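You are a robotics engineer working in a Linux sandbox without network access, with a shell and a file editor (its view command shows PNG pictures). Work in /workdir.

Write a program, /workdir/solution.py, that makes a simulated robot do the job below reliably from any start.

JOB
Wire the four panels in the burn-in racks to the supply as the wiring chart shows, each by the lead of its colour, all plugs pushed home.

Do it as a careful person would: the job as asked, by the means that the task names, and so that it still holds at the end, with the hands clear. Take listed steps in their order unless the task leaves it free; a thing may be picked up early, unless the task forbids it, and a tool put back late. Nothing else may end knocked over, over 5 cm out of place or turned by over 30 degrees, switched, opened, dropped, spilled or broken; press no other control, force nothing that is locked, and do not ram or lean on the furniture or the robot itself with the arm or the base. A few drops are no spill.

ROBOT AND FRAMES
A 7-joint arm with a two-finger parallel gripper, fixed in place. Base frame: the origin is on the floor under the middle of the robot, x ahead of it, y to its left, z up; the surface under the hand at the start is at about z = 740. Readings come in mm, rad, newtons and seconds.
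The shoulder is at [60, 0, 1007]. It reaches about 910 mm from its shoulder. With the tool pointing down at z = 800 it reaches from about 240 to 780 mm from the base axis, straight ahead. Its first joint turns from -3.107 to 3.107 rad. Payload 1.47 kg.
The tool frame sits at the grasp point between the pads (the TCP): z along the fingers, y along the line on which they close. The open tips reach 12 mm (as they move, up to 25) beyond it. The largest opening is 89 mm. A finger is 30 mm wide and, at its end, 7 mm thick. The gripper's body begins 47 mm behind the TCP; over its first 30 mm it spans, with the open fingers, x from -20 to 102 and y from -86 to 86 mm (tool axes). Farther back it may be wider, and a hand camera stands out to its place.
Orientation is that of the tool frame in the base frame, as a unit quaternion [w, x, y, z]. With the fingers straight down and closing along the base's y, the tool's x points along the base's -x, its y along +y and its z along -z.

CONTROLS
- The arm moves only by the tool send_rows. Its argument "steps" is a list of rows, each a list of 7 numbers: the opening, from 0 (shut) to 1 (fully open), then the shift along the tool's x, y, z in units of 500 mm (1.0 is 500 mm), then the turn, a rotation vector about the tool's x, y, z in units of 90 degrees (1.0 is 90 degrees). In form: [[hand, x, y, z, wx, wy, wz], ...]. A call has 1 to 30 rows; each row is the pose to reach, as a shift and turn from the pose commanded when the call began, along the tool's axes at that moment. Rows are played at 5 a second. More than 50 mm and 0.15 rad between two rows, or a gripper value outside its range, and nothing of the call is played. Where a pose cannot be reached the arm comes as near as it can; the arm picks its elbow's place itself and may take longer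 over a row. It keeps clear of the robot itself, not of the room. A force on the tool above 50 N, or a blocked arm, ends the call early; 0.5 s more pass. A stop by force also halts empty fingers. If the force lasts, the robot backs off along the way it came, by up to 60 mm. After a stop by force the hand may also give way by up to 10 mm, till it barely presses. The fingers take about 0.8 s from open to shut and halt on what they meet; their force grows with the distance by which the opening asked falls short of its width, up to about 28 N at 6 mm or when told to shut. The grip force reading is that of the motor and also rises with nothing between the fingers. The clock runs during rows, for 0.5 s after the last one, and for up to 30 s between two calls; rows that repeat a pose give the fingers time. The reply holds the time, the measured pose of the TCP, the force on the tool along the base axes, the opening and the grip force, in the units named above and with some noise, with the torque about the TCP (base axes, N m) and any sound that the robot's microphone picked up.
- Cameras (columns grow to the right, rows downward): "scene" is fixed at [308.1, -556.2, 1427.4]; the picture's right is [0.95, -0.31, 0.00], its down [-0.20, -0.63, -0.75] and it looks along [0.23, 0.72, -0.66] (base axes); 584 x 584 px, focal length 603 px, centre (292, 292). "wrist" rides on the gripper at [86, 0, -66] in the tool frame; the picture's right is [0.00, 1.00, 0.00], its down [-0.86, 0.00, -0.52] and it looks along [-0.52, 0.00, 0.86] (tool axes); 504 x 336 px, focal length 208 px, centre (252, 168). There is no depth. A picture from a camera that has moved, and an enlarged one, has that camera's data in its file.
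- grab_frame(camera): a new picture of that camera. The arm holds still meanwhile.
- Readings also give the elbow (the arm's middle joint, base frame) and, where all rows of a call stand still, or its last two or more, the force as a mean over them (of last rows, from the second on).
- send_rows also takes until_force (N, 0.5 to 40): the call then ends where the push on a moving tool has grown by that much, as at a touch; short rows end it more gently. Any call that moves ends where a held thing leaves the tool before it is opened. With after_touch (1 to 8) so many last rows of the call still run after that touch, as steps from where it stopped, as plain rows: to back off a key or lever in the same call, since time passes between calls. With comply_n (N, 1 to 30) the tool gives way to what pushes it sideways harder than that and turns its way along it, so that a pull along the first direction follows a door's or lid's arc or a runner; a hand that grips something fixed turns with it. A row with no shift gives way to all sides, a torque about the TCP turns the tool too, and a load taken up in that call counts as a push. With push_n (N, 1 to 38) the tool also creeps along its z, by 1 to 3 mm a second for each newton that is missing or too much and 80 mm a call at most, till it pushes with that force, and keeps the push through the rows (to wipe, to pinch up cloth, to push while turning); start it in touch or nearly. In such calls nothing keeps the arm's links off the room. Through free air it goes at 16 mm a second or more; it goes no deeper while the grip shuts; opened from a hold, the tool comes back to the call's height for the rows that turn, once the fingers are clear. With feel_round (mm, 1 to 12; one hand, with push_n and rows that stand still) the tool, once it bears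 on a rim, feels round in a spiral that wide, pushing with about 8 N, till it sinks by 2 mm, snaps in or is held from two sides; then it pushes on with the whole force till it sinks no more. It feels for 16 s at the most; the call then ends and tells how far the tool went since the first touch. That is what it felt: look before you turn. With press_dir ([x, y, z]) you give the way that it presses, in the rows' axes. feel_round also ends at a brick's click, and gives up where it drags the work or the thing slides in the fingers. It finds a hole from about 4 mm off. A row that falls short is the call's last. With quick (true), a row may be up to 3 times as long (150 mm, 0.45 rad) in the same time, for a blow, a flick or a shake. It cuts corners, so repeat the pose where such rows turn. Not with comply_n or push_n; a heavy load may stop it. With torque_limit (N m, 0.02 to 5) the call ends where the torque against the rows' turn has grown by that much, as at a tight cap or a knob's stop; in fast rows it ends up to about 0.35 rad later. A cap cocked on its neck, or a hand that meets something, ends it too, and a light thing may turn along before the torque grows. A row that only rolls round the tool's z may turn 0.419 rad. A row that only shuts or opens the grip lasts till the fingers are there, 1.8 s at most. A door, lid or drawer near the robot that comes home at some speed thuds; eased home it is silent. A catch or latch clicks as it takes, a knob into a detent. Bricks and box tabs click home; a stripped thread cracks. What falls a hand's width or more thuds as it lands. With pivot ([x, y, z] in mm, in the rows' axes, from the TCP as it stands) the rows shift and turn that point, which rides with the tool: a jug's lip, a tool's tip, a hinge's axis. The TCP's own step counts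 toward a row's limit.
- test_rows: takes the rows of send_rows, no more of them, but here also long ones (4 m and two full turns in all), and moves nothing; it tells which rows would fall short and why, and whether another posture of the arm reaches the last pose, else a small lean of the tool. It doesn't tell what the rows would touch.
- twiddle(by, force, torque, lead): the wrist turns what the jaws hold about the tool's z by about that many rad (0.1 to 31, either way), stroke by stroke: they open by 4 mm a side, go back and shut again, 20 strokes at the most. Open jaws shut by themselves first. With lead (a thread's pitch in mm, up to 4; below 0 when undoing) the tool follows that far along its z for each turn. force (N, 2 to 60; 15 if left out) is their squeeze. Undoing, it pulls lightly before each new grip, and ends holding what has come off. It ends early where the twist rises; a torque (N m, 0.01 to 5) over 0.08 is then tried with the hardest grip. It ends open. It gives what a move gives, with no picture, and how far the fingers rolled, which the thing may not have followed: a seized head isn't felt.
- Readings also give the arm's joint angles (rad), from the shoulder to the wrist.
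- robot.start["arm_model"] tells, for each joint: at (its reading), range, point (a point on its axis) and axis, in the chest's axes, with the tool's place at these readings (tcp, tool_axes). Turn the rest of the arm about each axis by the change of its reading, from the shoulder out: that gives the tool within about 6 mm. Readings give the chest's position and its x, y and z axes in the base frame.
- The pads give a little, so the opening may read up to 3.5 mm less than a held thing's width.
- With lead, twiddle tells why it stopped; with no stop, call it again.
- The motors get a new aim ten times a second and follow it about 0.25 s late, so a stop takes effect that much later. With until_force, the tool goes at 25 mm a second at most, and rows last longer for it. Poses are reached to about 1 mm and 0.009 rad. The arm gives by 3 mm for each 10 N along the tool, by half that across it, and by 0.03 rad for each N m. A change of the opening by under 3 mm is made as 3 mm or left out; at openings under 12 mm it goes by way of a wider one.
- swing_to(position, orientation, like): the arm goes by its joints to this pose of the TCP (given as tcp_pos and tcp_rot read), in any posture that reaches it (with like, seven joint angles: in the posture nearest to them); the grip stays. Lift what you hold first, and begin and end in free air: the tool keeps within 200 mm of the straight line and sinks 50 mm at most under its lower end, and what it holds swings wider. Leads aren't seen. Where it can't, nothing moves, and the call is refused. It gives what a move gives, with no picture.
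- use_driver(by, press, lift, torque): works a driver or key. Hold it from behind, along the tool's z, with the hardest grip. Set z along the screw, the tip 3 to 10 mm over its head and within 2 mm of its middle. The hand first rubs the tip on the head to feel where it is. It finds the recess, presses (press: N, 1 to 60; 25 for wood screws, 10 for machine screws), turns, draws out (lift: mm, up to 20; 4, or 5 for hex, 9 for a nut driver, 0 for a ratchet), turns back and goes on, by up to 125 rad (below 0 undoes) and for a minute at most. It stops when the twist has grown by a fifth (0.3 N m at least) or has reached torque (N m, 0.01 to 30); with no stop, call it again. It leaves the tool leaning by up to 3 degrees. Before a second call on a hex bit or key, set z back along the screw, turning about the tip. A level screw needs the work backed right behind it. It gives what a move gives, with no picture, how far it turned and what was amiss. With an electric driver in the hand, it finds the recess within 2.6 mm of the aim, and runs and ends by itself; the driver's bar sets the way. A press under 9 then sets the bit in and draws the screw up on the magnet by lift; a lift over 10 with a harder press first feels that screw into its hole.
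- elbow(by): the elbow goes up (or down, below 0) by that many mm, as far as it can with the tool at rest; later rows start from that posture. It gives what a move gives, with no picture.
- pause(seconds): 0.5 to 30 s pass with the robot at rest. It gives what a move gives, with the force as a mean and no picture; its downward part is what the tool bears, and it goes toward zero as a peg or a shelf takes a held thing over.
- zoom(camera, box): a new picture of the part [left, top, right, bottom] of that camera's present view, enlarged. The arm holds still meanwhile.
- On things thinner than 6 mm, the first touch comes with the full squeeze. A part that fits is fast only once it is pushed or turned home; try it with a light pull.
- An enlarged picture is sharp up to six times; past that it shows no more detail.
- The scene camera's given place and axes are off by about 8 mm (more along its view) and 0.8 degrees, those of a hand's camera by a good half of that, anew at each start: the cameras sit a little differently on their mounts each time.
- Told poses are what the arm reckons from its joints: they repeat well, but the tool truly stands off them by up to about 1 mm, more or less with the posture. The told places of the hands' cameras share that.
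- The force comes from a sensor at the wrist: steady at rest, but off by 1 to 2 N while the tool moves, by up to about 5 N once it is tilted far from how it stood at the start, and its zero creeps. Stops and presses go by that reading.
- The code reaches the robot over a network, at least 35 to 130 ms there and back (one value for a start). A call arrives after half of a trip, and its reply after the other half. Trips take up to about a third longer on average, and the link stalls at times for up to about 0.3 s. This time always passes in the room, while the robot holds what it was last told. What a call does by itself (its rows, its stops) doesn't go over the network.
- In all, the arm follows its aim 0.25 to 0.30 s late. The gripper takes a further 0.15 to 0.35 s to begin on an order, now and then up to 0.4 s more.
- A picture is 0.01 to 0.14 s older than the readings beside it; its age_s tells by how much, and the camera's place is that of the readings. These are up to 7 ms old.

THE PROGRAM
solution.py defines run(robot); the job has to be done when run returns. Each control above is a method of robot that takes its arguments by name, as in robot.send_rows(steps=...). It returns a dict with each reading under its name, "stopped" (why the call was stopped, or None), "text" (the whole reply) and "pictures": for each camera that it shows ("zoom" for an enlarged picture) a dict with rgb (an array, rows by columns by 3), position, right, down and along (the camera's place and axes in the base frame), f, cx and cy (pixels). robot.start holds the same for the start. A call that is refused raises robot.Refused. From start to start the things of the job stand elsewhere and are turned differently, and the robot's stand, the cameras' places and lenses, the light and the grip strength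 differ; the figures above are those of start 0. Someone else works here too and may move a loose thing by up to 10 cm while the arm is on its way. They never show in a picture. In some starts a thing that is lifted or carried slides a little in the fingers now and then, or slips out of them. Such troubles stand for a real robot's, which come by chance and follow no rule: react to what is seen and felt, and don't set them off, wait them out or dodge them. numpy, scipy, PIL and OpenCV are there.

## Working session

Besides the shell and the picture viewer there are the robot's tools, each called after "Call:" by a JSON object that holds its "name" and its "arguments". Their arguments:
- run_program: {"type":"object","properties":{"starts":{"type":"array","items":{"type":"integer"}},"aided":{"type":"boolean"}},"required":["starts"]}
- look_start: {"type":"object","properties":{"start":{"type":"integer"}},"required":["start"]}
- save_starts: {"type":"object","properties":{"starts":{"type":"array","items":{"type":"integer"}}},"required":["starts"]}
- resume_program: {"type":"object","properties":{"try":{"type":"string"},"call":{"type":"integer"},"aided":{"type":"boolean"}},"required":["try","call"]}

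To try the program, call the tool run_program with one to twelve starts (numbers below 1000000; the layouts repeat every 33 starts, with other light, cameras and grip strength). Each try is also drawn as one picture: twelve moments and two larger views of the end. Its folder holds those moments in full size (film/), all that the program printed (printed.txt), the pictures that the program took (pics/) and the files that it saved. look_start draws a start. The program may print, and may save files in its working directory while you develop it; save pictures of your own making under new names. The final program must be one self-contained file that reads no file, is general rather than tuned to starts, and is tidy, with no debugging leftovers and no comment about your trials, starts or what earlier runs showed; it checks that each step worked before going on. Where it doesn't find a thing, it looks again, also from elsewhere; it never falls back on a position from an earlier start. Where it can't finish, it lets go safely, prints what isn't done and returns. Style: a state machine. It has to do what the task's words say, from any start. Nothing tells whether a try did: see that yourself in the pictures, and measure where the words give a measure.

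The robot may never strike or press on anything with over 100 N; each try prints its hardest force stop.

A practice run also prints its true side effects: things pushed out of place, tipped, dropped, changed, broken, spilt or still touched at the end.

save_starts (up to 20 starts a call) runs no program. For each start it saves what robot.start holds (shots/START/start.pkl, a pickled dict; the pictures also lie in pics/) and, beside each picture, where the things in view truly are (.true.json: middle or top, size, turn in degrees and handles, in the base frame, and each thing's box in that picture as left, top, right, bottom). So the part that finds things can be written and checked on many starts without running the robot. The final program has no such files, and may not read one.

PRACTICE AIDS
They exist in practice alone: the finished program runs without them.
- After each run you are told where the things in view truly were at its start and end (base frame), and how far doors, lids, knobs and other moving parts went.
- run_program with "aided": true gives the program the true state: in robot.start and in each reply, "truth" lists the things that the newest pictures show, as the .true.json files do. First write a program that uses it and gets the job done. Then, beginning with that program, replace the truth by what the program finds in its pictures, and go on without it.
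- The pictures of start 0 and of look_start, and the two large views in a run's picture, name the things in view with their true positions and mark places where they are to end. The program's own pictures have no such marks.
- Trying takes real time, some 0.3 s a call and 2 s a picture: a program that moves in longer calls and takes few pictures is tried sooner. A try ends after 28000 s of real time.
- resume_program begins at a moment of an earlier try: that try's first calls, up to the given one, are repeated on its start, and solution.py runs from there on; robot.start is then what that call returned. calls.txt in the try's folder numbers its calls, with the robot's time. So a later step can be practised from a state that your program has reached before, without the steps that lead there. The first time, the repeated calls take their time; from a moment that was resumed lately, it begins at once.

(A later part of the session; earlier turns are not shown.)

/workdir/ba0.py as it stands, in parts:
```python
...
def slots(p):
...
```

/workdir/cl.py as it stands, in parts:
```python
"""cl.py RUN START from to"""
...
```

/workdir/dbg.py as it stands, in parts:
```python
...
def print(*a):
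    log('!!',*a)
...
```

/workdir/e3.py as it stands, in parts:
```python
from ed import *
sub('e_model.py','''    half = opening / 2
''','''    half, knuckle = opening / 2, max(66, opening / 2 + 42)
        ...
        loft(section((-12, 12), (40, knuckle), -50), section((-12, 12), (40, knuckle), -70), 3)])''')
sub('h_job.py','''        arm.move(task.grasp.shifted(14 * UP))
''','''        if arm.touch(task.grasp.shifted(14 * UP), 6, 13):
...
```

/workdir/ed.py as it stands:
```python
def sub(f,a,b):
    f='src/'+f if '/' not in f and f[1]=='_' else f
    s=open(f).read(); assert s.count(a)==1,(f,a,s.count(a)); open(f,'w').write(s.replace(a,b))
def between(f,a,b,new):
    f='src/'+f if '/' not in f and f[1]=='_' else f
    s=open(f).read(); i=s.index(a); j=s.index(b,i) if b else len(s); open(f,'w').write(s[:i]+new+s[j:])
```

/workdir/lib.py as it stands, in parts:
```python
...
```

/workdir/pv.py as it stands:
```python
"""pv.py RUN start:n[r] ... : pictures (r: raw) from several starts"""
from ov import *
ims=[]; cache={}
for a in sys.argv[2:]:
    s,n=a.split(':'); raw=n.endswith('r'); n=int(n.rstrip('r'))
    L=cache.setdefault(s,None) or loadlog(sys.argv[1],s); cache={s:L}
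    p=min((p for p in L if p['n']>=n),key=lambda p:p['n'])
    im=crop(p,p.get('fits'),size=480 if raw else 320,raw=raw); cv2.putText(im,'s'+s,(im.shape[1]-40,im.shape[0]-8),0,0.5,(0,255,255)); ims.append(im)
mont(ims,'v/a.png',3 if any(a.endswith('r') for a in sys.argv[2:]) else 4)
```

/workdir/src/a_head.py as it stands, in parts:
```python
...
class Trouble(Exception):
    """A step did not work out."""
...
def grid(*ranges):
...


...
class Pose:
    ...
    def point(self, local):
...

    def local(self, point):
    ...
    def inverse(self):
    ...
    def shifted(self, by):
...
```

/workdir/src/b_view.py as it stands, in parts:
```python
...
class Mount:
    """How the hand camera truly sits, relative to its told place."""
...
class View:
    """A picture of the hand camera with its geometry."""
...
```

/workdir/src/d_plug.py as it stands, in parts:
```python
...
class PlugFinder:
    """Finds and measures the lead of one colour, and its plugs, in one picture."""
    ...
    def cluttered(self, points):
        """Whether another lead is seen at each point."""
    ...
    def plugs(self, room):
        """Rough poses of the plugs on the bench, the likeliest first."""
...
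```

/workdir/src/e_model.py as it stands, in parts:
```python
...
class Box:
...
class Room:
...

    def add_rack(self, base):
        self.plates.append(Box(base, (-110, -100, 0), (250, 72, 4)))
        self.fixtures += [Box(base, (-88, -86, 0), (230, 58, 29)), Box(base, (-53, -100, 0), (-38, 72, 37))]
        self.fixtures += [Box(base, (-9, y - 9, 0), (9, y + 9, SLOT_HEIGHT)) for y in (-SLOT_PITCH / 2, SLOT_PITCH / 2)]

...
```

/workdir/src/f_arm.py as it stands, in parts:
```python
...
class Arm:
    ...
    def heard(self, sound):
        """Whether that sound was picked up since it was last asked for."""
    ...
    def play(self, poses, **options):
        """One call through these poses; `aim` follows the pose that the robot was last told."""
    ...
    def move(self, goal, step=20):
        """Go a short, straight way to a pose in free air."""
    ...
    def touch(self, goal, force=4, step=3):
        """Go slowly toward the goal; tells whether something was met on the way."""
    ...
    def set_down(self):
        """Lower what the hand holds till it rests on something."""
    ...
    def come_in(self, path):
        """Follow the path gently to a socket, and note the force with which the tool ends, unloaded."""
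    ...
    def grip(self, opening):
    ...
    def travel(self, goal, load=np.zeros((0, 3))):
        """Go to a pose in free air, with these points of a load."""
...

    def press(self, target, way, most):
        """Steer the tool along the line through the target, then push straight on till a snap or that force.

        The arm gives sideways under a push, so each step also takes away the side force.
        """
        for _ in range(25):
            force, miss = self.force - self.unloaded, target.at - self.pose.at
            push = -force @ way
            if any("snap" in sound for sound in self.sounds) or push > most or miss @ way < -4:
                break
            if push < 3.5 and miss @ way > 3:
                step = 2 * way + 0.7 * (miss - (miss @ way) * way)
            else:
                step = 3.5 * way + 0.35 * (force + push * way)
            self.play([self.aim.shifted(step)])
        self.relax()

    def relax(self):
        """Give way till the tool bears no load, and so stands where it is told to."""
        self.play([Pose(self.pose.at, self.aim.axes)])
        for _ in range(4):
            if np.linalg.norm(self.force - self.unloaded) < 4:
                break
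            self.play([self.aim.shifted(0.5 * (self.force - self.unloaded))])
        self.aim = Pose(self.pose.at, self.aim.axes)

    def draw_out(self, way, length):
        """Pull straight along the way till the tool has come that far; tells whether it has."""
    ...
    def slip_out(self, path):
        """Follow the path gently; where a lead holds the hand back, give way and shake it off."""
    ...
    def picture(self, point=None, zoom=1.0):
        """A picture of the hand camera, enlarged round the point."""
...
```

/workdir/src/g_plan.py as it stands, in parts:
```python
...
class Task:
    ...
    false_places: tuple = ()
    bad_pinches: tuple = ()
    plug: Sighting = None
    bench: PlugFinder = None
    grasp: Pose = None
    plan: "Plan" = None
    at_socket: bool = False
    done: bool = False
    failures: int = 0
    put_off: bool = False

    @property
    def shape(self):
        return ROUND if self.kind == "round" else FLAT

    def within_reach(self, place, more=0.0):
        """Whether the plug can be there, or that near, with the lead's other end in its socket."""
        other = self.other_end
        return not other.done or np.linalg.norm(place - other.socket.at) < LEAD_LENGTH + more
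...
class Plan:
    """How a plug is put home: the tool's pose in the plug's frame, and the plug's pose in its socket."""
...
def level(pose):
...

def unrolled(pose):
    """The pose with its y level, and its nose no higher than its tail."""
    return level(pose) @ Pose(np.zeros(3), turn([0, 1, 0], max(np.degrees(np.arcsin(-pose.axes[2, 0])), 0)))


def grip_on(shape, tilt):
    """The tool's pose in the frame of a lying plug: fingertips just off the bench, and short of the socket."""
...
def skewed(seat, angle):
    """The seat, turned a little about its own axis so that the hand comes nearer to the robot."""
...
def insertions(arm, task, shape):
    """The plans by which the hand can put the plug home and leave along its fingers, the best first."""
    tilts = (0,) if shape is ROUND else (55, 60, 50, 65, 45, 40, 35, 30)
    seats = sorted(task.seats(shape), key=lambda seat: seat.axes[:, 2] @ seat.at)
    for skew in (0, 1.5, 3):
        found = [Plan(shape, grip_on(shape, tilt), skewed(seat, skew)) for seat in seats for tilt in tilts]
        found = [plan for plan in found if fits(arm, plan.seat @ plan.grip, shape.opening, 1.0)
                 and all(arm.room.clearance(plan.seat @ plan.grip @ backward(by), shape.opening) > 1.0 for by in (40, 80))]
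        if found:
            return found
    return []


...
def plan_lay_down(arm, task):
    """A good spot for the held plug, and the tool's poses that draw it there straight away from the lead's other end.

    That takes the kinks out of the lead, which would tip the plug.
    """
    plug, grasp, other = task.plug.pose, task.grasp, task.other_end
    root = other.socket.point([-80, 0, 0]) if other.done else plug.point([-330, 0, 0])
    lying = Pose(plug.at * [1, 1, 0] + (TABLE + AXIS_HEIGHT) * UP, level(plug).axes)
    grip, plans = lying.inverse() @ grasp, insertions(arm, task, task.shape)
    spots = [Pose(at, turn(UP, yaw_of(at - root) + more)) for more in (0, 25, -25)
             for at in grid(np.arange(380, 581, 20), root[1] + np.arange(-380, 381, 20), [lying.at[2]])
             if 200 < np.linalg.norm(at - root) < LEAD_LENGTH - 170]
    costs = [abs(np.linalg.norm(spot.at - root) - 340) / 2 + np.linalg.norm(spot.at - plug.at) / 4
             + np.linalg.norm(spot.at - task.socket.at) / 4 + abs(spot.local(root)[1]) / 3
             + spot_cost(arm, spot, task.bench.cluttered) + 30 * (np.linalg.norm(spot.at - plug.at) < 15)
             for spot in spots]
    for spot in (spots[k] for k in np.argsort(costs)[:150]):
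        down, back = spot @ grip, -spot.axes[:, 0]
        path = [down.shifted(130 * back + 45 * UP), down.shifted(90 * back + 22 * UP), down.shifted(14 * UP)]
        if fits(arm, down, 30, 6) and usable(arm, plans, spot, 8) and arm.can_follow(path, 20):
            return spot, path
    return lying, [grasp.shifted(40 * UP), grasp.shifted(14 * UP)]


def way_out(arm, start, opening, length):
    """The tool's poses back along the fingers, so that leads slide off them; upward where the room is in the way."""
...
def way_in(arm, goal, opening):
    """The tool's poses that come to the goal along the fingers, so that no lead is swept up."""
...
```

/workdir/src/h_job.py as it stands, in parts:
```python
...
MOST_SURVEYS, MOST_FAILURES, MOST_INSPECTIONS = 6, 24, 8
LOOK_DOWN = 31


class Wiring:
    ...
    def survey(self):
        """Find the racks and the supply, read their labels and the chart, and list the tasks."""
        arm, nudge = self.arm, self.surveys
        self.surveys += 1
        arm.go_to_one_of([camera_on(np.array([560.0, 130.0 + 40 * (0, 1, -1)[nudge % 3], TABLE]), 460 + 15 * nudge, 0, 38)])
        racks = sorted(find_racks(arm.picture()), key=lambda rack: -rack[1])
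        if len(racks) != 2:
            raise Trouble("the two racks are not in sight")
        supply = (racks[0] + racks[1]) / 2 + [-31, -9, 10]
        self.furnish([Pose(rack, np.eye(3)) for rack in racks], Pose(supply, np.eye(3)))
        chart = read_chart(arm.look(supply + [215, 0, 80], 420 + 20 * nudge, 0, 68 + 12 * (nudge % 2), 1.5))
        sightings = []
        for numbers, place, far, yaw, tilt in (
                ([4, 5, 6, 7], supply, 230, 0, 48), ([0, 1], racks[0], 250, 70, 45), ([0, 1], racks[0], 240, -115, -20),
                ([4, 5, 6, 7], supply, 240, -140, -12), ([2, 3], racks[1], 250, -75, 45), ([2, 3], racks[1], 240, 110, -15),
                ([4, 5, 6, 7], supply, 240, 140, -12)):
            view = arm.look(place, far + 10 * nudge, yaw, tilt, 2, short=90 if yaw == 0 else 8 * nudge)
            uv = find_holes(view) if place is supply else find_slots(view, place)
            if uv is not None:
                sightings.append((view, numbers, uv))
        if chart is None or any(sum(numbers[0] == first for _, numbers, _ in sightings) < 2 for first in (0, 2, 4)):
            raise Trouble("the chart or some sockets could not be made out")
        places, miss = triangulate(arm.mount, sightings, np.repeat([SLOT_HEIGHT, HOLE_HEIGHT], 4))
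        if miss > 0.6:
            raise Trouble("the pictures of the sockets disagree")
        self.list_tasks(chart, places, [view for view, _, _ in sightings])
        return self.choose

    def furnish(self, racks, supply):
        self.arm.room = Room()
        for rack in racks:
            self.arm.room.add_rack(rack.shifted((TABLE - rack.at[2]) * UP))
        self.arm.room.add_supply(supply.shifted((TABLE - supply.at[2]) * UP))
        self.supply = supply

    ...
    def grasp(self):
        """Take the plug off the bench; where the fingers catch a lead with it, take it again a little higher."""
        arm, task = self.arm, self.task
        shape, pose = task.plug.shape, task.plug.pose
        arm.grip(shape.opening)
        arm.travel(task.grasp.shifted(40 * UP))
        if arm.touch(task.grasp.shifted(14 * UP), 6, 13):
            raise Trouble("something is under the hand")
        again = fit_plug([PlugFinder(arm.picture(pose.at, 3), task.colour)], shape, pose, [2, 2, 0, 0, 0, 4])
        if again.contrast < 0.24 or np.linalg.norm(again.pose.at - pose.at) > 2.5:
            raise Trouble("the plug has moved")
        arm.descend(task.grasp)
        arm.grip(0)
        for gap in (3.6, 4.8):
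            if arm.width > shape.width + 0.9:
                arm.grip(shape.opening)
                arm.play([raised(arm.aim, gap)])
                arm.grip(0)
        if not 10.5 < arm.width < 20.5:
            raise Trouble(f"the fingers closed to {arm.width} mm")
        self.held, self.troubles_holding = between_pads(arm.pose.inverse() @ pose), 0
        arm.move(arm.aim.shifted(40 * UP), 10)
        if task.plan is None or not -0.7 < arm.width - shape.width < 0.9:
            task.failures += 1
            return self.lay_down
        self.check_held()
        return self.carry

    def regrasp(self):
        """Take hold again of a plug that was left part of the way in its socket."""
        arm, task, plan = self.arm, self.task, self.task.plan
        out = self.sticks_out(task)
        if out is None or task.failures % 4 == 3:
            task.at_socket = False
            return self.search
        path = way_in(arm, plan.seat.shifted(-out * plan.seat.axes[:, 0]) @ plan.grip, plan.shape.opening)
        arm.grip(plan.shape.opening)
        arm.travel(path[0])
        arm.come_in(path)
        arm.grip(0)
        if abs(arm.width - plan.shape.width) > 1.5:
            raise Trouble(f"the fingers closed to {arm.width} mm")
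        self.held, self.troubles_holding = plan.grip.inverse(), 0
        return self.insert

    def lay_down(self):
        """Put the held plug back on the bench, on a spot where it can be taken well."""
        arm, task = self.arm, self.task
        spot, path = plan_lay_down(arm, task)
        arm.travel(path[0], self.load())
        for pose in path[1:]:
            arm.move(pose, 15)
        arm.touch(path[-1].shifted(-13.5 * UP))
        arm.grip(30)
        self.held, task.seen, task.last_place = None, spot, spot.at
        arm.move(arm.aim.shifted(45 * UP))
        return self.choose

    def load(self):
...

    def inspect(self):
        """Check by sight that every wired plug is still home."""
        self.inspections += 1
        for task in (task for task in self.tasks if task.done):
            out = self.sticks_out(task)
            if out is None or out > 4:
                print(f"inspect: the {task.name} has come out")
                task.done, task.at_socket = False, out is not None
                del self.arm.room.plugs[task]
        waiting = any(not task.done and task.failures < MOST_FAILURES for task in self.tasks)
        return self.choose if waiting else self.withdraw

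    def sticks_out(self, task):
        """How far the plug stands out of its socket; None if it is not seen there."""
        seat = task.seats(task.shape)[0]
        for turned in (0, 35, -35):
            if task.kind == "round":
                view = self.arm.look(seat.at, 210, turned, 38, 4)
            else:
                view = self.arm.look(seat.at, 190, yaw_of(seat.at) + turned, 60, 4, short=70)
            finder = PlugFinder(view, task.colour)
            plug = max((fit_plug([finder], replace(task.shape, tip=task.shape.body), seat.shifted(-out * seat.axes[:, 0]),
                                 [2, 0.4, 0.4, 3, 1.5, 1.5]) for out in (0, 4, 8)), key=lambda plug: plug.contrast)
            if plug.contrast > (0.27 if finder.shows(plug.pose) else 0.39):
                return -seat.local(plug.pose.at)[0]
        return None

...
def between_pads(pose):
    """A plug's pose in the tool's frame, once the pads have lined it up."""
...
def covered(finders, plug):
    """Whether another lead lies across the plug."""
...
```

```bash
cd /workdir; cat > t41.py <<'E'
import pickle,glob,numpy as np
np.set_printoptions(precision=1,suppress=True,linewidth=220)
# per insertion: advance and push at the snap call and the one before
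rows={'round':[],'flat':[]}
for d in sorted(glob.glob('runs/03[12]_start*')):
    C=[c for c in pickle.load(open(d+'/calls.pkl','rb')) if c[4] and 'tcp_pos' in c[4]]
    for i,(n,tag,name,k,r) in enumerate(C):
        if r.get('heard') and 'snap' in r['heard'] and tag=='insert' and 'push_n' not in k:
            j=i
            while C[j][1]=='insert': j-=1
            p0=np.array(C[j][4]['tcp_pos']); f0=np.array(C[j][4]['wrist_force'])
            dd=np.array(r['tcp_pos'])-p0; kind='round' if dd[0]>-dd[2] else 'flat'; w=np.array([1,0,0.]) if kind=='round' else np.array([0,0,-1.])
            seq=[((np.array(c[4]['tcp_pos'])-p0)@w,-(np.array(c[4]['wrist_force'])-f0)@w) for c in C[i-2:i+2]]
            rows[kind].append((d[5:],n,np.array(seq)))
for k,v in rows.items():
    A=np.array([s for _,_,s in v]); print(k,len(A)); 
    for q in (2,25,50,75,98): print('  q',q,'pos',np.percentile(A[:,:,0]-A[:,2:3,0],q,axis=0),'push',np.percentile(A[:,:,1],q,axis=0))
    for d,n,s in sorted(v,key=lambda x:x[2][2,1])[:8]: print('   ',d,n,s[:,0],s[:,1])
E
python t41.py
```

```text
round 95
  q 2 pos [-6.6 -4.8  0.  -0.4] push [ 6.2  9.8  6.8 -1.1]
  q 25 pos [-5.8 -4.4  0.  -0.3] push [ 7.7 11.9  8.   0.4]
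  q 50 pos [-5.5 -4.2  0.  -0.2] push [ 8.4 12.8  9.6  0.8]
  q 75 pos [-5.3 -4.   0.  -0.2] push [ 9.1 13.7 10.9  1.2]
  q 98 pos [-4.9 -3.8  0.   0.5] push [11.  15.4 13.1  3.4]
    032_start47 189 [ 9.2 11.3 15.2 15.7] [4.7 9.7 6.6 0.9]
    032_start41 216 [10.4 12.2 16.4 16.6] [ 8.9 10.2  6.8  0.2]
    032_start45 83 [12.4 14.1 18.5 18.5] [ 8.4 10.4  6.8  0.9]
    031_start19 69 [ 9.9 11.7 16.5 16.5] [9.4 9.4 6.9 0. ]
    032_start40 169 [12.  14.2 18.4 18.3] [ 8.  11.2  6.9 -0.5]
    031_start6 166 [10.8 11.9 16.5 16.4] [ 7.7 11.   7.   0.9]
    032_start45 115 [ 9.9 11.8 16.1 16.4] [ 9.4 10.1  7.   0.2]
    032_start70 113 [10.6 12.8 16.8 17. ] [ 8.2 11.   7.   0.5]
flat 94
  q 2 pos [-6.5 -6.1  0.  -0.5] push [ 8.4 11.2  8.3 -0.2]
  q 25 pos [-5.8 -5.5  0.  -0.4] push [11.6 14.3 12.6  0.8]
  q 50 pos [-5.4 -5.2  0.  -0.3] push [12.9 16.1 13.6  1.2]
  q 75 pos [-5.2 -3.5  0.  -0.2] push [14.2 17.6 14.6  1.8]
  q 98 pos [-2.4 -1.8  0.   0.1] push [19.3 22.5 20.4  2.6]
    031_start6 303 [10.  10.2 15.6 15.6] [19.1 22.1  0.4  0.4]
    032_start45 831 [12.1 12.2 14.  14.1] [3.4 6.1 7.3 1. ]
    031_start14 299 [11.1 11.1 15.8 16. ] [10.1 14.1  8.5  1.5]
    032_start41 433 [ 9.4  9.5 14.7 14.6] [ 9.8 14.2  8.5  1.7]
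    032_start41 388 [ 9.4  9.5 14.2 14.5] [10.1 13.4  8.6 -0.4]
    031_start14 560 [10.5 10.7 16.  15.9] [ 9.6 13.7  9.1  0.9]
    031_start19 398 [ 9.9 10.2 15.1 15. ] [ 8.  13.1  9.5  1.1]
    032_start46 431 [ 9.1  9.3 14.4 14.2] [10.4 14.4 10.4  0.1]
```

```bash
cd /workdir; cat > solution.py <<'E'
import numpy as np
from scipy.spatial.transform import Rotation
def run(robot):
    r=robot.start
    R=Rotation.from_quat(np.roll(r['tcp_rot'],-1)).as_matrix()
    def go(v,h=0,n=1):
        d=robot.send_rows(steps=[[h,*(R.T@np.array(v,float)/500),0,0,0]]*n); print(d['tcp_pos'],d['wrist_force'],d['gripper_width'],d.get('heard'),d['stopped']); return d
    d=r; print(d['tcp_pos'],d['wrist_force'])
    for k in range(3):
        f=np.array(d['wrist_force']); d=go([0.35*f[0],0.35*f[1],-3.5])
    print('relax')
    for k in range(4):
        f=np.array(d['wrist_force'])-[0,0,1]; d=go(0.55*f)
    go([0,0,0],0.25,3); d=go([0,0,0],0,3)
    for k in range(6):
        f=np.array(d['wrist_force']); d=go([0.35*f[0],0.35*f[1],-3.5])
    for k in range(4):
        f=np.array(d['wrist_force'])-[0,0,1]; d=go(0.55*f)
    go([0,0,0],0.3,3)
    robot.grab_frame(camera='wrist')
E
```

```text
(no output)
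```

Call:
{"name": "resume_program", "arguments": {"try": "032_start68", "call": 349}}

```text
start 68: the program ran to its end; ended at 495 s after 21 calls; force stops 0; side effects: burn blue lead is still touched; picture: runs/035_start68/film.png
truly, at the start (base frame, mm): red test lead middle [439.0, 38.0, 742.0]; flat red plug middle [447.0, -223.0, 746.0], turned -104.0 degrees; round red plug middle [430.0, 300.0, 746.0], turned 4.0 degrees; yellow test lead middle [474.0, 180.0, 742.0]; flat yellow plug middle [462.0, 439.0, 746.0], turned -102.0 degrees; round yellow plug middle [497.0, -79.0, 746.0], turned 5.0 degrees; blue test lead middle [538.0, 97.0, 743.0]; flat blue plug middle [518.0, -155.0, 746.0], turned -82.0 degrees; round blue plug middle [542.0, 344.0, 746.0], turned 12.0 degrees; white test lead middle [554.0, 182.0, 742.0]; flat white plug middle [550.0, 443.0, 746.0], turned -103.0 degrees; round white plug middle [559.0, -80.0, 746.0], turned 3.0 degrees
truly, at the end (base frame, mm): red test lead middle [564.0, -98.0, 786.0]; flat red plug middle [685.0, -174.0, 791.0], turned -90.0 degrees; round red plug middle [642.0, 8.0, 780.0], turned -88.0 degrees; yellow test lead middle [609.0, 248.0, 791.0]; flat yellow plug middle [685.0, 435.0, 789.0], turned 90.0 degrees; round yellow plug middle [642.0, 56.0, 780.0], turned 108.0 degrees; blue test lead middle [622.0, -57.0, 771.0]; flat blue plug middle [685.0, -256.0, 789.0], turned 91.0 degrees; round blue plug middle [642.0, 104.0, 780.0], turned -78.0 degrees; white test lead middle [586.0, 216.0, 780.0]; wiring chart middle [887.0, 80.0, 908.0], turned -93.0 degrees
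[685.6, -194.1, 799.0] [-3.1, 1.0, 23.5]
[685.6, -194.1, 798.9] [-3.8, 0.8, 27.4] 14.9 None None
[685.5, -194.1, 798.8] [-3.1, 1.2, 31.1] 14.9 None None
[685.3, -194.1, 798.7] [-1.7, 0.2, 35.5] 14.9 None None
relax
[684.5, -193.8, 799.3] [10.4, -2.9, 8.4] 14.9 None None
[684.9, -194.1, 799.3] [0.9, -0.7, 7.6] 14.9 None None
[684.9, -194.0, 799.3] [2.7, -1.1, 2.2] 14.9 None None
[685.1, -194.1, 799.2] [-1.6, 0.8, 2.0] 14.9 None None
[685.8, -194.6, 799.6] [0.1, -0.3, 1.0] 22.1 None None
[685.3, -194.6, 799.9] [-2.2, -0.1, 1.6] 15.1 None None
[685.5, -194.5, 799.8] [-3.3, 0.2, 6.5] 15.1 None None
[685.4, -194.5, 799.7] [-2.9, -0.2, 10.1] 15.1 None None
[685.3, -194.6, 799.5] [-2.6, 0.4, 14.8] 15.1 None None
[685.3, -194.6, 799.3] [-2.9, 0.5, 18.8] 15.1 None None
[685.0, -194.9, 799.3] [-2.2, 1.0, 22.5] 15.1 None None
[684.9, -194.9, 799.2] [-2.8, 1.0, 27.5] 15.1 None None
[684.4, -194.7, 799.7] [9.3, -2.6, 6.0] 15.1 None None
[684.9, -194.9, 799.6] [1.3, 0.0, 5.4] 15.1 None None
[684.8, -194.6, 799.5] [1.0, -1.0, 3.3] 15.1 None None
[684.9, -194.7, 799.5] [0.4, -0.3, 1.1] 15.1 None None
[684.9, -194.7, 799.5] [0.2, -0.1, 0.7] 26.9 None None
```

```bash
cd /workdir; cat > t42.py <<'E'
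import pickle,glob,re,collections
R=collections.defaultdict(list)
for d in sorted(glob.glob('runs/03[12]_start*')):
    L=pickle.load(open(d+'/log.pkl','rb')); T={}
    for p in L[-14:]: T.update(p['truth'])
    for k,t in T.items():
        if k.startswith('flat') and t['centre'][0]>670:
            y=t['centre'][1]; n='A' if y>420 and (y>470 or any(u['centre'][1]<400 and u['centre'][1]>300 for kk,u in T.items() if kk.startswith('flat'))) else '?'
            R[(round(y/41),round(t['yaw']/90))].append((d[5:],t['centre'][2]))
for k in sorted(R): print(k,collections.Counter(z for _,z in R[k]),[d for d,z in R[k] if z>790])
print(t)
E
python t42.py
```

```text
(-6, 1) Counter({789.0: 5}) []
(-5, 1) Counter({789.0: 16, 790.0: 2}) []
(-4, -1) Counter({791.0: 1}) ['032_start68']
(-4, 1) Counter({789.0: 5}) []
(-3, -1) Counter({789.0: 1, 791.0: 1}) ['032_start46']
(-3, 1) Counter({789.0: 15, 790.0: 1}) []
(-2, -1) Counter({789.0: 1}) []
(9, 1) Counter({789.0: 4, 790.0: 1}) []
(10, -1) Counter({789.0: 3}) []
(10, 1) Counter({789.0: 13, 790.0: 2}) []
(11, -1) Counter({789.0: 2}) []
(11, 1) Counter({789.0: 4}) []
(12, -1) Counter({789.0: 1, 790.0: 1}) []
(12, 1) Counter({789.0: 16}) []
(13, 1) Counter({789.0: 1}) []
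{'name': 'wiring chart', 'centre': [894.0, 130.0, 908.0], 'size': [420.0, 193.0, 335.0], 'yaw': -90.0, 'tilt': 0, 'foot_top_z': [740.0, 1075.0]}
```

View /workdir/runs/035_start68/film.png

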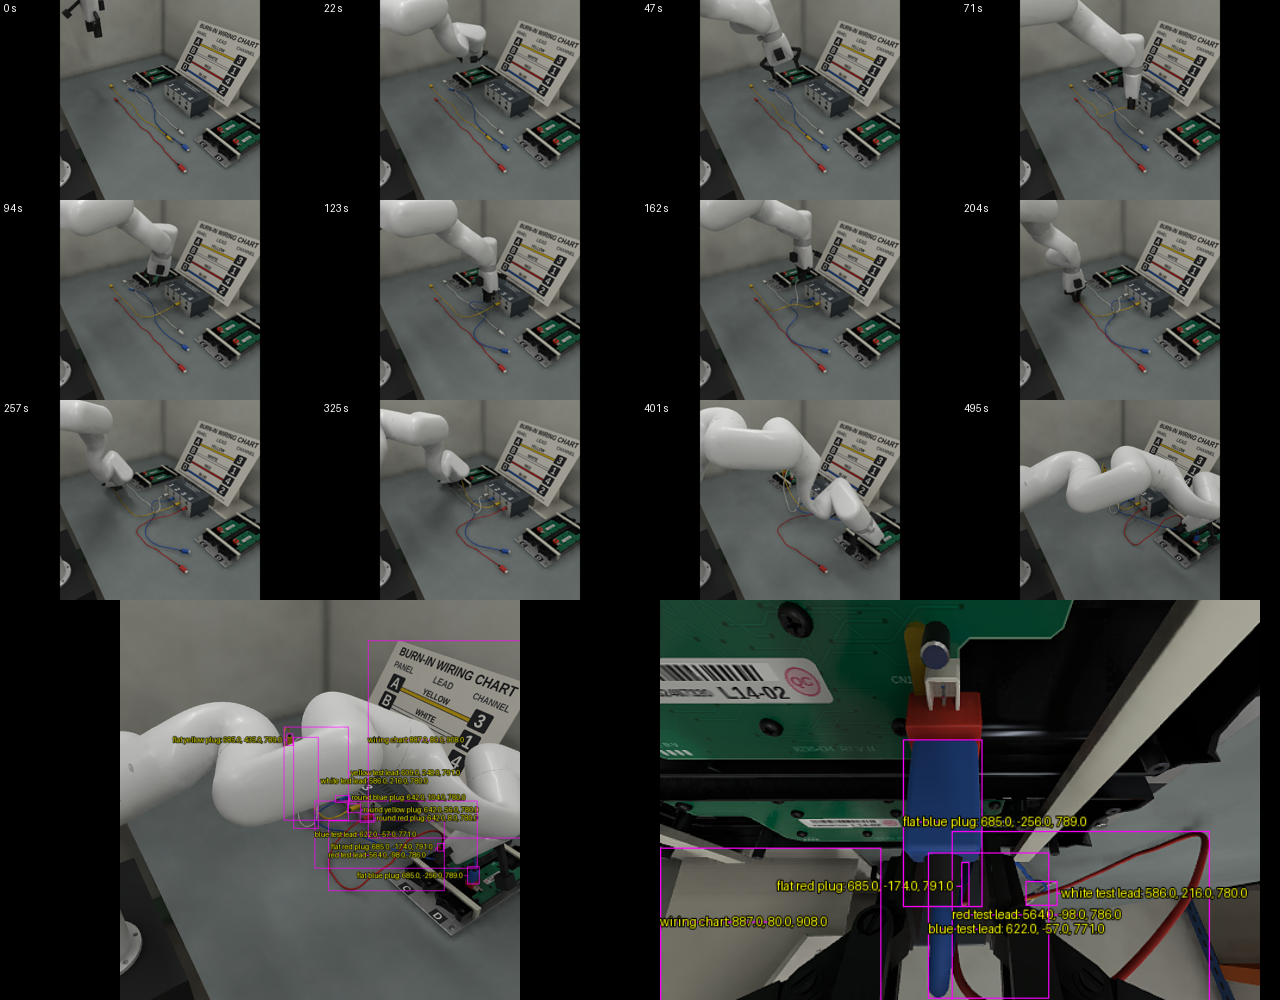

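```bash
cd /workdir; for s in 46 68; do echo == $s; awk '/locate red lead to panel/{p=1} p' runs/032_start$s/log.txt | grep -v "fit#" | grep -B6 -A4 "insert" | tail -14; done; n=$(grep "insert" runs/032_start68/log.txt | tail -1 | sed 's/#\([0-9]*\).*/\1/'); python cl.py 32 68 $n $((n+16))
```

```text
== 46
   at [ 454.3 -107.9  746. ] yaw -80 ([454.0, -108.0, 746.0], 18.0) 15.0 tilt 60
#443 grasp 
      shut 14.9 tips 1.2
   width 14.9
#452 carry 
      block 0.0
#460 insert 
      press [-2.2  0.1  0.3] [-0.2 -0.   0.1] ['snap']
#471 release 
#473 inspect 
   out yellow lead to channel 3 2.602319325503059 [639.0, 107.0, 780.0]
== 68
   at [ 447.9 -229.   746. ] yaw -82 ([448.0, -228.0, 746.0], -127.0) 15.0 tilt 60
#316 grasp 
      shut 14.9 tips 1.1
   width 14.9
#329 carry 
      block 0.0
#337 insert 
      press [-0.1  0.6 -0.5] [-0.1 -0.  -0.2] ['snap']
#350 release 
      #352 ['out of reach, approached as far as the arm can: row 16 (row 16: the arm is stretched; short by 5.0 mm and 0.0 '] [-0.5  1.3  0.1  0.4  0.4  1.7  1.1]
#352 inspect 
338 send_ 1 [ 0.9 -0.   1.8] [0. 0. 0.]  -> [ 684.6 -194.7  812.1] [ 0.  -0.2  0.8] 14.9  
339 send_ 1 [ 1.  -0.3  1.7] [0. 0. 0.]  -> [ 685.4 -195.3  810.2] [ 0.1 -0.2  0.9] 14.9  
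340 send_ 1 [0.6 0.3 1.9] [0. 0. 0.]  -> [ 685.1 -194.1  808.1] [ 0.1 -0.6  1.1] 14.9  
341 send_ 1 [1.4 0.1 1.5] [0. 0. 0.]  -> [ 684.4 -195.1  806. ] [-0.1 -0.3  1.1] 14.9  
342 send_ 1 [ 0.7 -0.4  1.9] [0. 0. 0.]  -> [ 685.1 -193.9  805.1] [0.3 0.1 2.3] 14.9  
343 send_ 1 [1.5 0.1 1.5] [0. 0. 0.]  -> [ 685.5 -194.2  803.9] [0.1 1.5 4. ] 14.9  
344 send_ 1 [1.3 0.3 1.6] [0. 0. 0.]  -> [ 685.6 -194.1  803.6] [-0.7  1.4  6.6] 14.9  
345 send_ 1 [1.2 0.2 3.3] [0. 0. 0.]  -> [ 685.7 -194.2  802.9] [-2.2  1.7 10.3] 14.9  
346 send_ 1 [1.1 0.8 3.4] [0. 0. 0.]  -> [ 685.5 -194.2  802.8] [-0.9  0.4 14.3] 14.9  
347 send_ 1 [1.5 0.3 3.2] [0. 0. 0.]  -> [ 685.4 -194.2  800.9] [-1.8  0.7 16.1] 14.9  
348 send_ 1 [1.4 0.6 3.2] [0. 0. 0.]  -> [ 685.4 -194.3  799. ] [-1.5  0.5 18.7] 14.9  
349 send_ 1 [1.5 0.5 3.2] [0. 0. 0.]  -> [ 685.5 -194.3  798.8] [-3.1  1.  23.5] 14.9 snap 
350 send_ 1 [ -6.9  -3.  -14.9] [0. 0. 0.]  -> [ 685.7 -194.2  799.1] [0.3 0.3 3.2] 14.9  
351 send_ 3 [0. 0. 0.] [0. 0. 0.]  -> [ 685.7 -194.4  798.8] [ 0.1 -0.3  0.8] 26.9  
352 send_ 26 [  -2.1    0.  -129.5] [0. 0. 0.] ['until_force'] -> [ 684.4 -229.   864.3] [ 0.1 -0.1  0.7] 26.9  
353 send_ 3 [-15.    0.1 -26. ] [0. 0. 0.] ['until_force'] -> [ 683.1 -229.   883.6] [ 0.2 -0.2  0.5] 26.9  
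```

```bash
cd /workdir; cat > solution.py <<'E'
import numpy as np, cv2
from scipy.spatial.transform import Rotation
def run(robot):
    r=robot.start
    R=Rotation.from_quat(np.roll(r['tcp_rot'],-1)).as_matrix()
    def go(v,h=0,n=1):
        d=robot.send_rows(steps=[[h,*(R.T@np.array(v,float)/500),0,0,0]]*n); print(d['tcp_pos'],d['wrist_force'],d['wrist_torque'],d['gripper_width'],d.get('heard'),d['stopped']); return d
    d=r; print(d['tcp_pos'],d['wrist_force'],d['wrist_torque'])
    for k in range(4):
        f=np.array(d['wrist_force'])-[0,0,1]; d=go(0.55*f)
    d=go([0,0,0],0.33,3)
    for k in range(4):
        d=go([0,0,-2],0.33)
    cv2.imwrite('a.png',np.asarray(robot.grab_frame(camera='wrist')['pictures']['wrist']['rgb'])[...,::-1])
    cv2.imwrite('b.png',np.asarray(robot.zoom(camera='scene',box=[420,300,584,464])['pictures']['zoom']['rgb'])[...,::-1])
E
```

```text
(no output)
```

Call:
{"name": "resume_program", "arguments": {"try": "032_start68", "call": 349}}

```text
start 68: the program ran to its end; ended at 484 s after 11 calls; force stops 0; side effects: burn blue lead is still touched; picture: runs/036_start68/film.png
truly, at the start (base frame, mm): red test lead middle [439.0, 38.0, 742.0]; flat red plug middle [447.0, -223.0, 746.0], turned -104.0 degrees; round red plug middle [430.0, 300.0, 746.0], turned 4.0 degrees; yellow test lead middle [474.0, 180.0, 742.0]; flat yellow plug middle [462.0, 439.0, 746.0], turned -102.0 degrees; round yellow plug middle [497.0, -79.0, 746.0], turned 5.0 degrees; blue test lead middle [538.0, 97.0, 743.0]; flat blue plug middle [518.0, -155.0, 746.0], turned -82.0 degrees; round blue plug middle [542.0, 344.0, 746.0], turned 12.0 degrees; white test lead middle [554.0, 182.0, 742.0]; flat white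 plug middle [550.0, 443.0, 746.0], turned -103.0 degrees; round white plug middle [559.0, -80.0, 746.0], turned 3.0 degrees
truly, at the end (base frame, mm): red test lead middle [565.0, -98.0, 786.0]; flat red plug middle [686.0, -175.0, 791.0], turned -89.0 degrees; round red plug middle [642.0, 8.0, 780.0], turned -88.0 degrees; yellow test lead middle [609.0, 249.0, 791.0]; flat yellow plug middle [685.0, 435.0, 789.0], turned 90.0 degrees; round yellow plug middle [642.0, 56.0, 780.0], turned 108.0 degrees; blue test lead middle [622.0, -56.0, 770.0]; flat blue plug middle [685.0, -256.0, 789.0], turned 90.0 degrees; white test lead middle [586.0, 216.0, 780.0]; flat white plug middle [685.0, 354.0, 789.0], turned 90.0 degrees; wiring chart middle [887.0, 80.0, 908.0], turned -93.0 degrees
[685.6, -194.1, 799.0] [-3.1, 1.0, 23.5] [0.34, 0.21, 0.05]
[684.6, -193.8, 799.7] [7.6, -1.9, 4.8] [-0.01, -0.18, -0.16] 14.9 None None
[685.1, -193.9, 799.6] [-0.3, 0.4, 5.3] [0.05, 0.01, -0.02] 14.9 None None
[685.0, -193.8, 799.7] [2.3, -2.0, 1.3] [-0.04, -0.04, -0.05] 14.9 None None
[685.4, -194.0, 799.8] [-2.1, 0.8, 1.9] [-0.03, 0.07, 0.03] 14.9 None None
[685.9, -194.7, 799.4] [0.0, -0.1, 1.0] [-0.04, 0.0, -0.01] 28.8 None None
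[686.1, -194.8, 797.8] [0.0, -0.2, 1.4] [-0.04, -0.01, -0.01] 28.8 None None
[686.4, -194.6, 796.2] [0.3, 0.0, 2.0] [-0.05, 0.02, 0.01] 28.8 None None
[686.6, -194.4, 794.3] [0.3, 0.4, 2.3] [-0.09, 0.01, 0.01] 28.8 None None
[686.7, -194.5, 793.1] [-0.6, 0.7, 4.0] [-0.1, 0.0, 0.02] 28.8 None None
```

```bash
cd /workdir; awk '/locate red lead to panel/{p=1} p' runs/032_start68/log.txt | sed -n 1,16p; cat > t43.py <<'E'
from lib import *
for run,s in (('032',68),('032',46),('032',77),('032',40)):
  L=pickle.load(open(f'runs/{run}_start{s}/log.pkl','rb'))
  for p in L:
    if p['tag'] in('carry','grasp') and p['held'] and 'panel' in p['task']:
        T=Pose(np.array(p['tcp']),Rotation.from_quat(np.roll(p['rot'],-1)).as_matrix()); e=T@Pose(*p['held'])
        t=p['truth'].get('flat %s plug'%p['task'].split()[0])
        if t and p['tag']=='carry': print(s,p['n'],p['task'],e.local(t['centre']),[ (Pose(f[2],f[3]).local(f[4]).round(1)) for f in p.get('fits',[])])
E
python t43.py; python pv.py 32 68:335r 68:337r
```

```text
#309 locate red lead to panel C
   at [ 447.9 -229.   746. ] yaw -82 ([448.0, -228.0, 746.0], -127.0) 15.0 tilt 60
#316 grasp 
      fit#324 flat 15.0 0.52 1.00 [0.4 0.5 0. ] [-0.  -0.  -0.1]
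      shut 14.9 tips 1.1
      fit#329 flat 15.0 0.42 1.00 [ 0.6 -0.2 -0.9] [-0.   0.7 -1.8]
      fit#329 flat 15.0 0.44 1.00 [ 0.9  0.3 -2.3] [-0.   1.  -0.4]
   width 14.9
#329 carry 
      fit#335 flat 15.0 0.49 0.95 [-0.2 -0.  -1.3] [-0.  -3.6 -0.3]
      fit#335 flat 15.0 0.50 0.95 [-0.2 -0.  -1.3] [-0.  -3.6 -0.4]
      block 0.0
#337 insert 
      press [-0.1  0.6 -0.5] [-0.1 -0.  -0.2] ['snap']
#350 release 
      #352 ['out of reach, approached as far as the arm can: row 16 (row 16: the arm is stretched; short by 5.0 mm and 0.0 '] [-0.5  1.3  0.1  0.4  0.4  1.7  1.1]
68 203 yellow lead to panel A [-0.11  0.77 -0.3 ] [array([ 0.8, -0.3,  0.2]), array([ 1. , -0.3, -0.7])]
68 205 yellow lead to panel A [-0.28  0.85  0.81] []
68 250 white lead to panel B [ 1.04  0.17 -0.57] [array([ 2.1, -0.6, -1.9]), array([ 2.2, -0.5,  0.3])]
68 252 white lead to panel B [ 0.76 -0.1  -0.05] []
68 289 blue lead to panel D [-1.11  0.93  0.51] [array([-0.4,  0.7, -1.4]), array([-0.3,  0.6, -1.1])]
68 291 blue lead to panel D [-1.76  0.1   0.39] []
68 335 red lead to panel C [-2.15 -0.14  0.38] [array([-0.2, -0. , -1.3]), array([-0.2, -0. , -1.3])]
68 337 red lead to panel C [-1.82  0.07  0.1 ] []
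46 207 yellow lead to panel A [-1.92  0.27  0.42] [array([-0.3, -0.6, -1.8]), array([-0.1, -0.5, -3.1])]
46 209 yellow lead to panel A [-1.75  0.28  0.71] []
46 303 yellow lead to panel A [ 2.1  -0.72 -1.47] [array([ 2.7, -1.1, -2.1]), array([ 2.8, -1.5, -3.3])]
46 305 yellow lead to panel A [-1.73 -0.05 -0.49] []
46 382 white lead to panel B [-1.2   0.03 -0.06] [array([ 0. , -0.9, -0.2]), array([ 0.6, -0.6, -4.8])]
46 384 white lead to panel B [-1.44  0.73  1.03] []
46 420 blue lead to panel D [-0.19 -0.04  0.2 ] [array([ 1.5, -0.9, -1.1]), array([ 1.6, -0.9, -1.4])]
46 422 blue lead to panel D [ 0.41 -0.24 -0.4 ] []
46 458 red lead to panel C [-0.4   0.02  0.71] [array([ 1.3, -0.4, -1.8]), array([ 1.5, -0.3, -2.6])]
46 460 red lead to panel C [0.2  0.01 1.21] []
77 206 yellow lead to panel A [-0.32  3.56  5.5 ] [array([ 0.8, -0.4, -0.2]), array([ 1. , -0.7, -1.3])]
77 208 yellow lead to panel A [0.28 3.66 5.64] []
77 253 white lead to panel B [1.93 3.39 4.61] [array([ 3. , -0.6,  0.5]), array([ 2.9, -0.6,  0.9])]
77 255 white lead to panel B [2.32 3.57 6.01] []
77 303 blue lead to panel D [ 0.29  0.19 -3.28] [array([ 0.1, -1. , -1.2]), array([ 0.3, -1. , -2.3])]
77 305 blue lead to panel D [ 0.76  1.72 -3.63] []
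77 370 red lead to panel C [ 0.55  0.58 -2.84] [array([ 1.6, -0.4, -1. ]), array([ 3.6, -0.5, -5.5])]
77 372 red lead to panel C [ 0.42  1.11 -3.25] []
40 202 yellow lead to panel A [-1.05  0.75 -0.33] [array([ 0.3, -1.2, -1.1]), array([ 0.9, -0.9, -4.2])]
40 204 yellow lead to panel A [-1.49  0.17  0.4 ] []
40 248 white lead to panel B [-1.25 -0.25  0.99] [array([ 1.2, -1.3, -0.2]), array([ 1.3, -1.3, -4.4])]
40 250 white lead to panel B [-1.35 -0.15  0.49] []
40 299 blue lead to panel D [-1.61 -0.25 -0.41] [array([-0.3,  0.6, -0.7]), array([ 0.2,  0.7, -3. ])]
40 301 blue lead to panel D [-1.34 -0.23 -0.38] []
40 346 red lead to panel C [-1.41  0.1  -0.48] [array([ 1.5,  0.6, -2.2]), array([ 1.9,  0.7, -5.5])]
40 348 red lead to panel C [-1.11  0.26 -0.47] []
```

View /workdir/v/a.png

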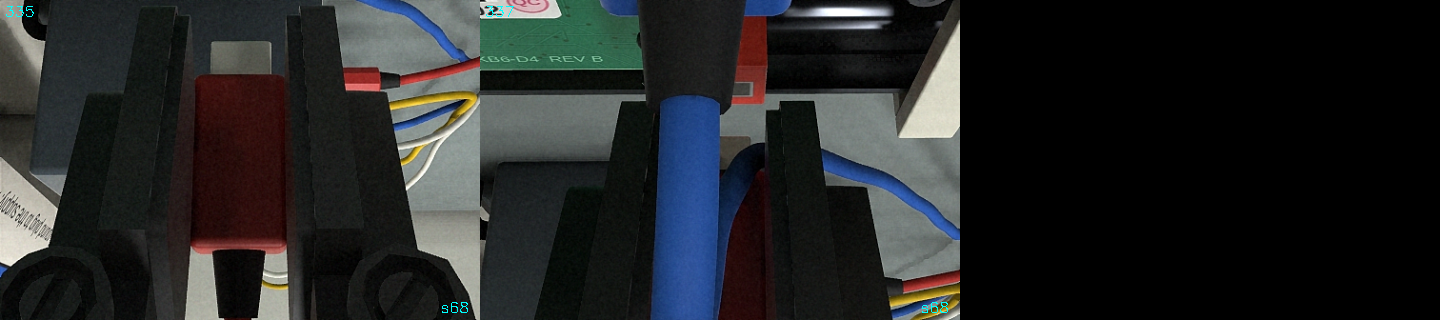

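```bash
cd /workdir; cp -r src old/src_032; cat > e1.py <<'E'
from ed import *
# rack model hangs from the measured slots
between('e_model.py','    def add_rack(self, base):','        self.fixtures += [Box(base, (-88','''    def add_rack(self, top):
        """A rack, from the pose midway between the mouths of its slots."""
        base = top.shifted(-SLOT_HEIGHT * UP)
        self.plates.append(Box(base, (-110, -100, -10), (250, 72, 4)))
''')
sub('h_job.py','self.arm.room.add_rack(rack.shifted((TABLE - rack.at[2]) * UP))','self.arm.room.add_rack(rack)')
sub('h_job.py','self.furnish([Pose(rack, np.eye(3)) for rack in racks]','self.furnish([Pose(rack + 5 * UP, np.eye(3)) for rack in racks]')
# one seat only
between('g_plan.py','    for skew in (0, 1.5, 3):','        found = [plan for plan in found','''    for skew, seat in itertools.product((0, 1.5, 3), seats):
        found = [Plan(shape, grip_on(shape, tilt), skewed(seat, skew)) for tilt in tilts]
''')
# press on to the bottom
between('f_arm.py','    def press(self','    def relax','''    def press(self, target, way, most):
        """Steer the tool along the line through the target, then push straight on till it has snapped and stands.

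        The arm gives sideways under a push, so each step also takes away the side force.
        """
        before = self.pose.at
        for _ in range(25):
            force, miss = self.force - self.unloaded, target.at - self.pose.at
            push, snapped = -force @ way, any("snap" in sound for sound in self.sounds)
            if (snapped and (self.pose.at - before) @ way < 0.7) or push > most or miss @ way < -5:
                break
            if push < 3.5 and miss @ way > 3:
                step = 2 * way + 0.7 * (miss - (miss @ way) * way)
            else:
                step = 3.5 * way + 0.35 * (force + push * way)
            before = self.pose.at
            self.play([self.aim.shifted(step)])
        self.relax()

''')
sub('h_job.py','''        self.held, self.troubles_holding = between_pads(arm.pose.inverse() @ pose), 0
        arm.move(arm.aim.shifted(40 * UP), 10)
''','''        held = between_pads(arm.pose.inverse() @ pose)
        if covered([PlugFinder(arm.picture(pose.at, 3), task.colour)], replace(task.plug, pose=arm.pose @ held)):
            task.failures += 1
            arm.grip(shape.opening)
            arm.slip_out(way_out(arm, arm.aim, arm.opening, 70))
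            return self.tow
        if arm.touch(arm.aim.shifted(40 * UP), 8, 10):
            arm.set_down()
            raise Trouble("the plug does not come freely")
        self.held, self.troubles_holding = held, 0
''')
between('h_job.py','    def regrasp(self):','    def lay_down','''    def regrasp(self):
        """Take hold of a plug that may not be home in its socket, and draw it back so that it snaps in anew."""
        arm, task = self.arm, self.task
        shapes = [ROUND] if task.kind == "round" else [FLAT_ON_EDGE, FLAT]
        plan = next((plan for shape in shapes for plan in insertions(arm, task, shape)), None)
        out = self.sticks_out(task)
        if plan is None or out is None or task.failures % 4 == 3:
            task.at_socket = False
            return self.search
        lying = resting(task.plug.pose, plan.shape)
        task.plan, task.plug, task.grasp = plan, replace(task.plug, shape=plan.shape, pose=lying), lying @ plan.grip
        back = -plan.seat.axes[:, 0]
        path = way_in(arm, plan.seat.shifted(max(out, 0) * back) @ plan.grip, plan.shape.opening)
        arm.grip(plan.shape.opening)
        arm.travel(path[0])
        arm.come_in(path)
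        arm.grip(0)
        if abs(arm.width - plan.shape.width) > 1.5:
            raise Trouble(f"the fingers closed to {arm.width} mm")
        self.held, self.troubles_holding = plan.grip.inverse(), 0
        arm.draw_out(back, 5 - max(out, 0))
        arm.heard("pop")
        return self.insert

''')
sub('g_plan.py','''def unrolled(pose):''','''def resting(pose, shape):
    """The pose of a plug that lies level on the bench there."""
    return level(pose).shifted((TABLE + shape.half_height - pose.at[2]) * UP)


def unrolled(pose):''')
sub('g_plan.py','lying = Pose(plug.at * [1, 1, 0] + (TABLE + AXIS_HEIGHT) * UP, level(plug).axes)','lying = resting(plug, task.shape)')
between('h_job.py','    def inspect(self):','        waiting = any(','''    def inspect(self):
        """Check by sight that every wired plug is still home; a pull that took one out casts doubt on its other end too."""
        self.inspections += 1
        outs = {task: self.sticks_out(task) for task in self.tasks if task.done}
        for task, out in outs.items():
            if max(out, outs.get(task.other_end, 0)) > LOOSE or out > SEEN_HOME[task.kind] + task.reseated:
                print(f"inspect: the {task.name} may not be home")
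                task.done, task.at_socket, task.reseated = False, np.isfinite(out), task.reseated + 1
                del self.arm.room.plugs[task]
''')
sub('h_job.py','its socket; None if it is not seen there."""','its socket; endless if it is not seen there."""')
sub('h_job.py','''                return -seat.local(plug.pose.at)[0]
        return None''','''                return -seat.local(plug.pose.at)[0]
        return np.inf''')
sub('h_job.py','if plan is None or out is None or','if plan is None or np.isinf(out) or')
sub('h_job.py','LOOK_DOWN = 31\n','LOOK_DOWN = 31\nSEEN_HOME, LOOSE = {"round": 1.5, "flat": 3.5}, 6.0\n')
sub('g_plan.py','''    failures: int = 0
''','''    failures: int = 0
    reseated: int = 0
''')
E
python e1.py; python t16.py | head -21; cat > t44.py <<'E'
from lib import *
import collections
# false alarms of `covered` on held plugs
cnt=collections.Counter()
for d in sorted(glob.glob('runs/03[12]_start*')):
  for p in pickle.load(open(d+'/log.pkl','rb')):
    if p['tag']=='grasp' and p['held'] and p.get('fits'):
        m=Mount(); m.error=Pose(*p['mount']); v=View(p,m); f=p['fits'][0]
        sh=ROUND if f[0]=='round' else FLAT if f[1]==15 else FLAT_ON_EDGE
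        F=PlugFinder(v,p['task'].split()[0]); pose=Pose(f[2],f[3])
        a=F.cluttered(pose.point(grid(np.arange(-20,12),[-2,0,2],[sh.half_height+1]))).sum()
        b=F.cluttered(pose.point(grid(np.arange(-11,12),np.linspace(-1,1,9)*(sh.width/2-1.5),[sh.half_height]))).sum()
        cnt[(a>5,b>5)]+=1
        if a>5 or b>2: print(d[5:],p['n'],p['task'],a,b)
print(cnt)
E
python t44.py
```

```text
0 0
  A:55- 60- 50- 45- 40- 35- 30-   Ae:55 60 50 65 45 40 35 30
  A|B:60-   A|Be:55 60 50 65 45 40 35 30
  B|A:55- 60- 65-   B|Ae:55 60 50 65 45 40 35 30
  D:55+ 60+ 50+ 65+ 45+ 40+ 35+ 30+   De:55 60 50 65 45 40 35 30
  D|C:60+ 65+   D|Ce:55 60 50 65 45 40 35 30
  C|D:65+   C|De:55 60 50 65 45 40 35
50 0
  A:35- 30-   Ae:55 50 45 40 35 30
  A|B:   A|Be:55 50 45 40 35 30
  B|A:55-   B|Ae:55 60 50 65 45 40 35 30
  D:55+ 60+ 50+ 65+ 45+ 40+ 35+ 30+   De:55 60 50 65 45 40 35 30
  D|C:60+ 65+   D|Ce:55 60 50 65 45 40 35 30
  C|D:65+   C|De:55 60 50 65 45 40
0 -50
  A:55- 60- 50- 65- 45- 40- 35- 30-   Ae:55 60 50 65 45 40 35 30
  A|B:60- 65-   A|Be:55 60 50 65 45 40 35 30
  B|A:55- 60- 65-   B|Ae:55 60 50 65 45 40 35 30
  D:55+ 60+ 50+ 65+ 45+ 40+ 35+ 30+   De:55 60 50 65 45 40 35 30
  D|C:60+ 65+   D|Ce:55 60 50 65 45 40 35 30
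  C|D:65+   C|De:55 60 50 65 45 40 35 30
032_start46 90 blue lead to channel 2 6 1
032_start49 271 blue lead to channel 2 0 3
032_start66 155 red lead to channel 4 6 1
Counter({(np.False_, np.False_): 199, (np.True_, np.False_): 2})
```

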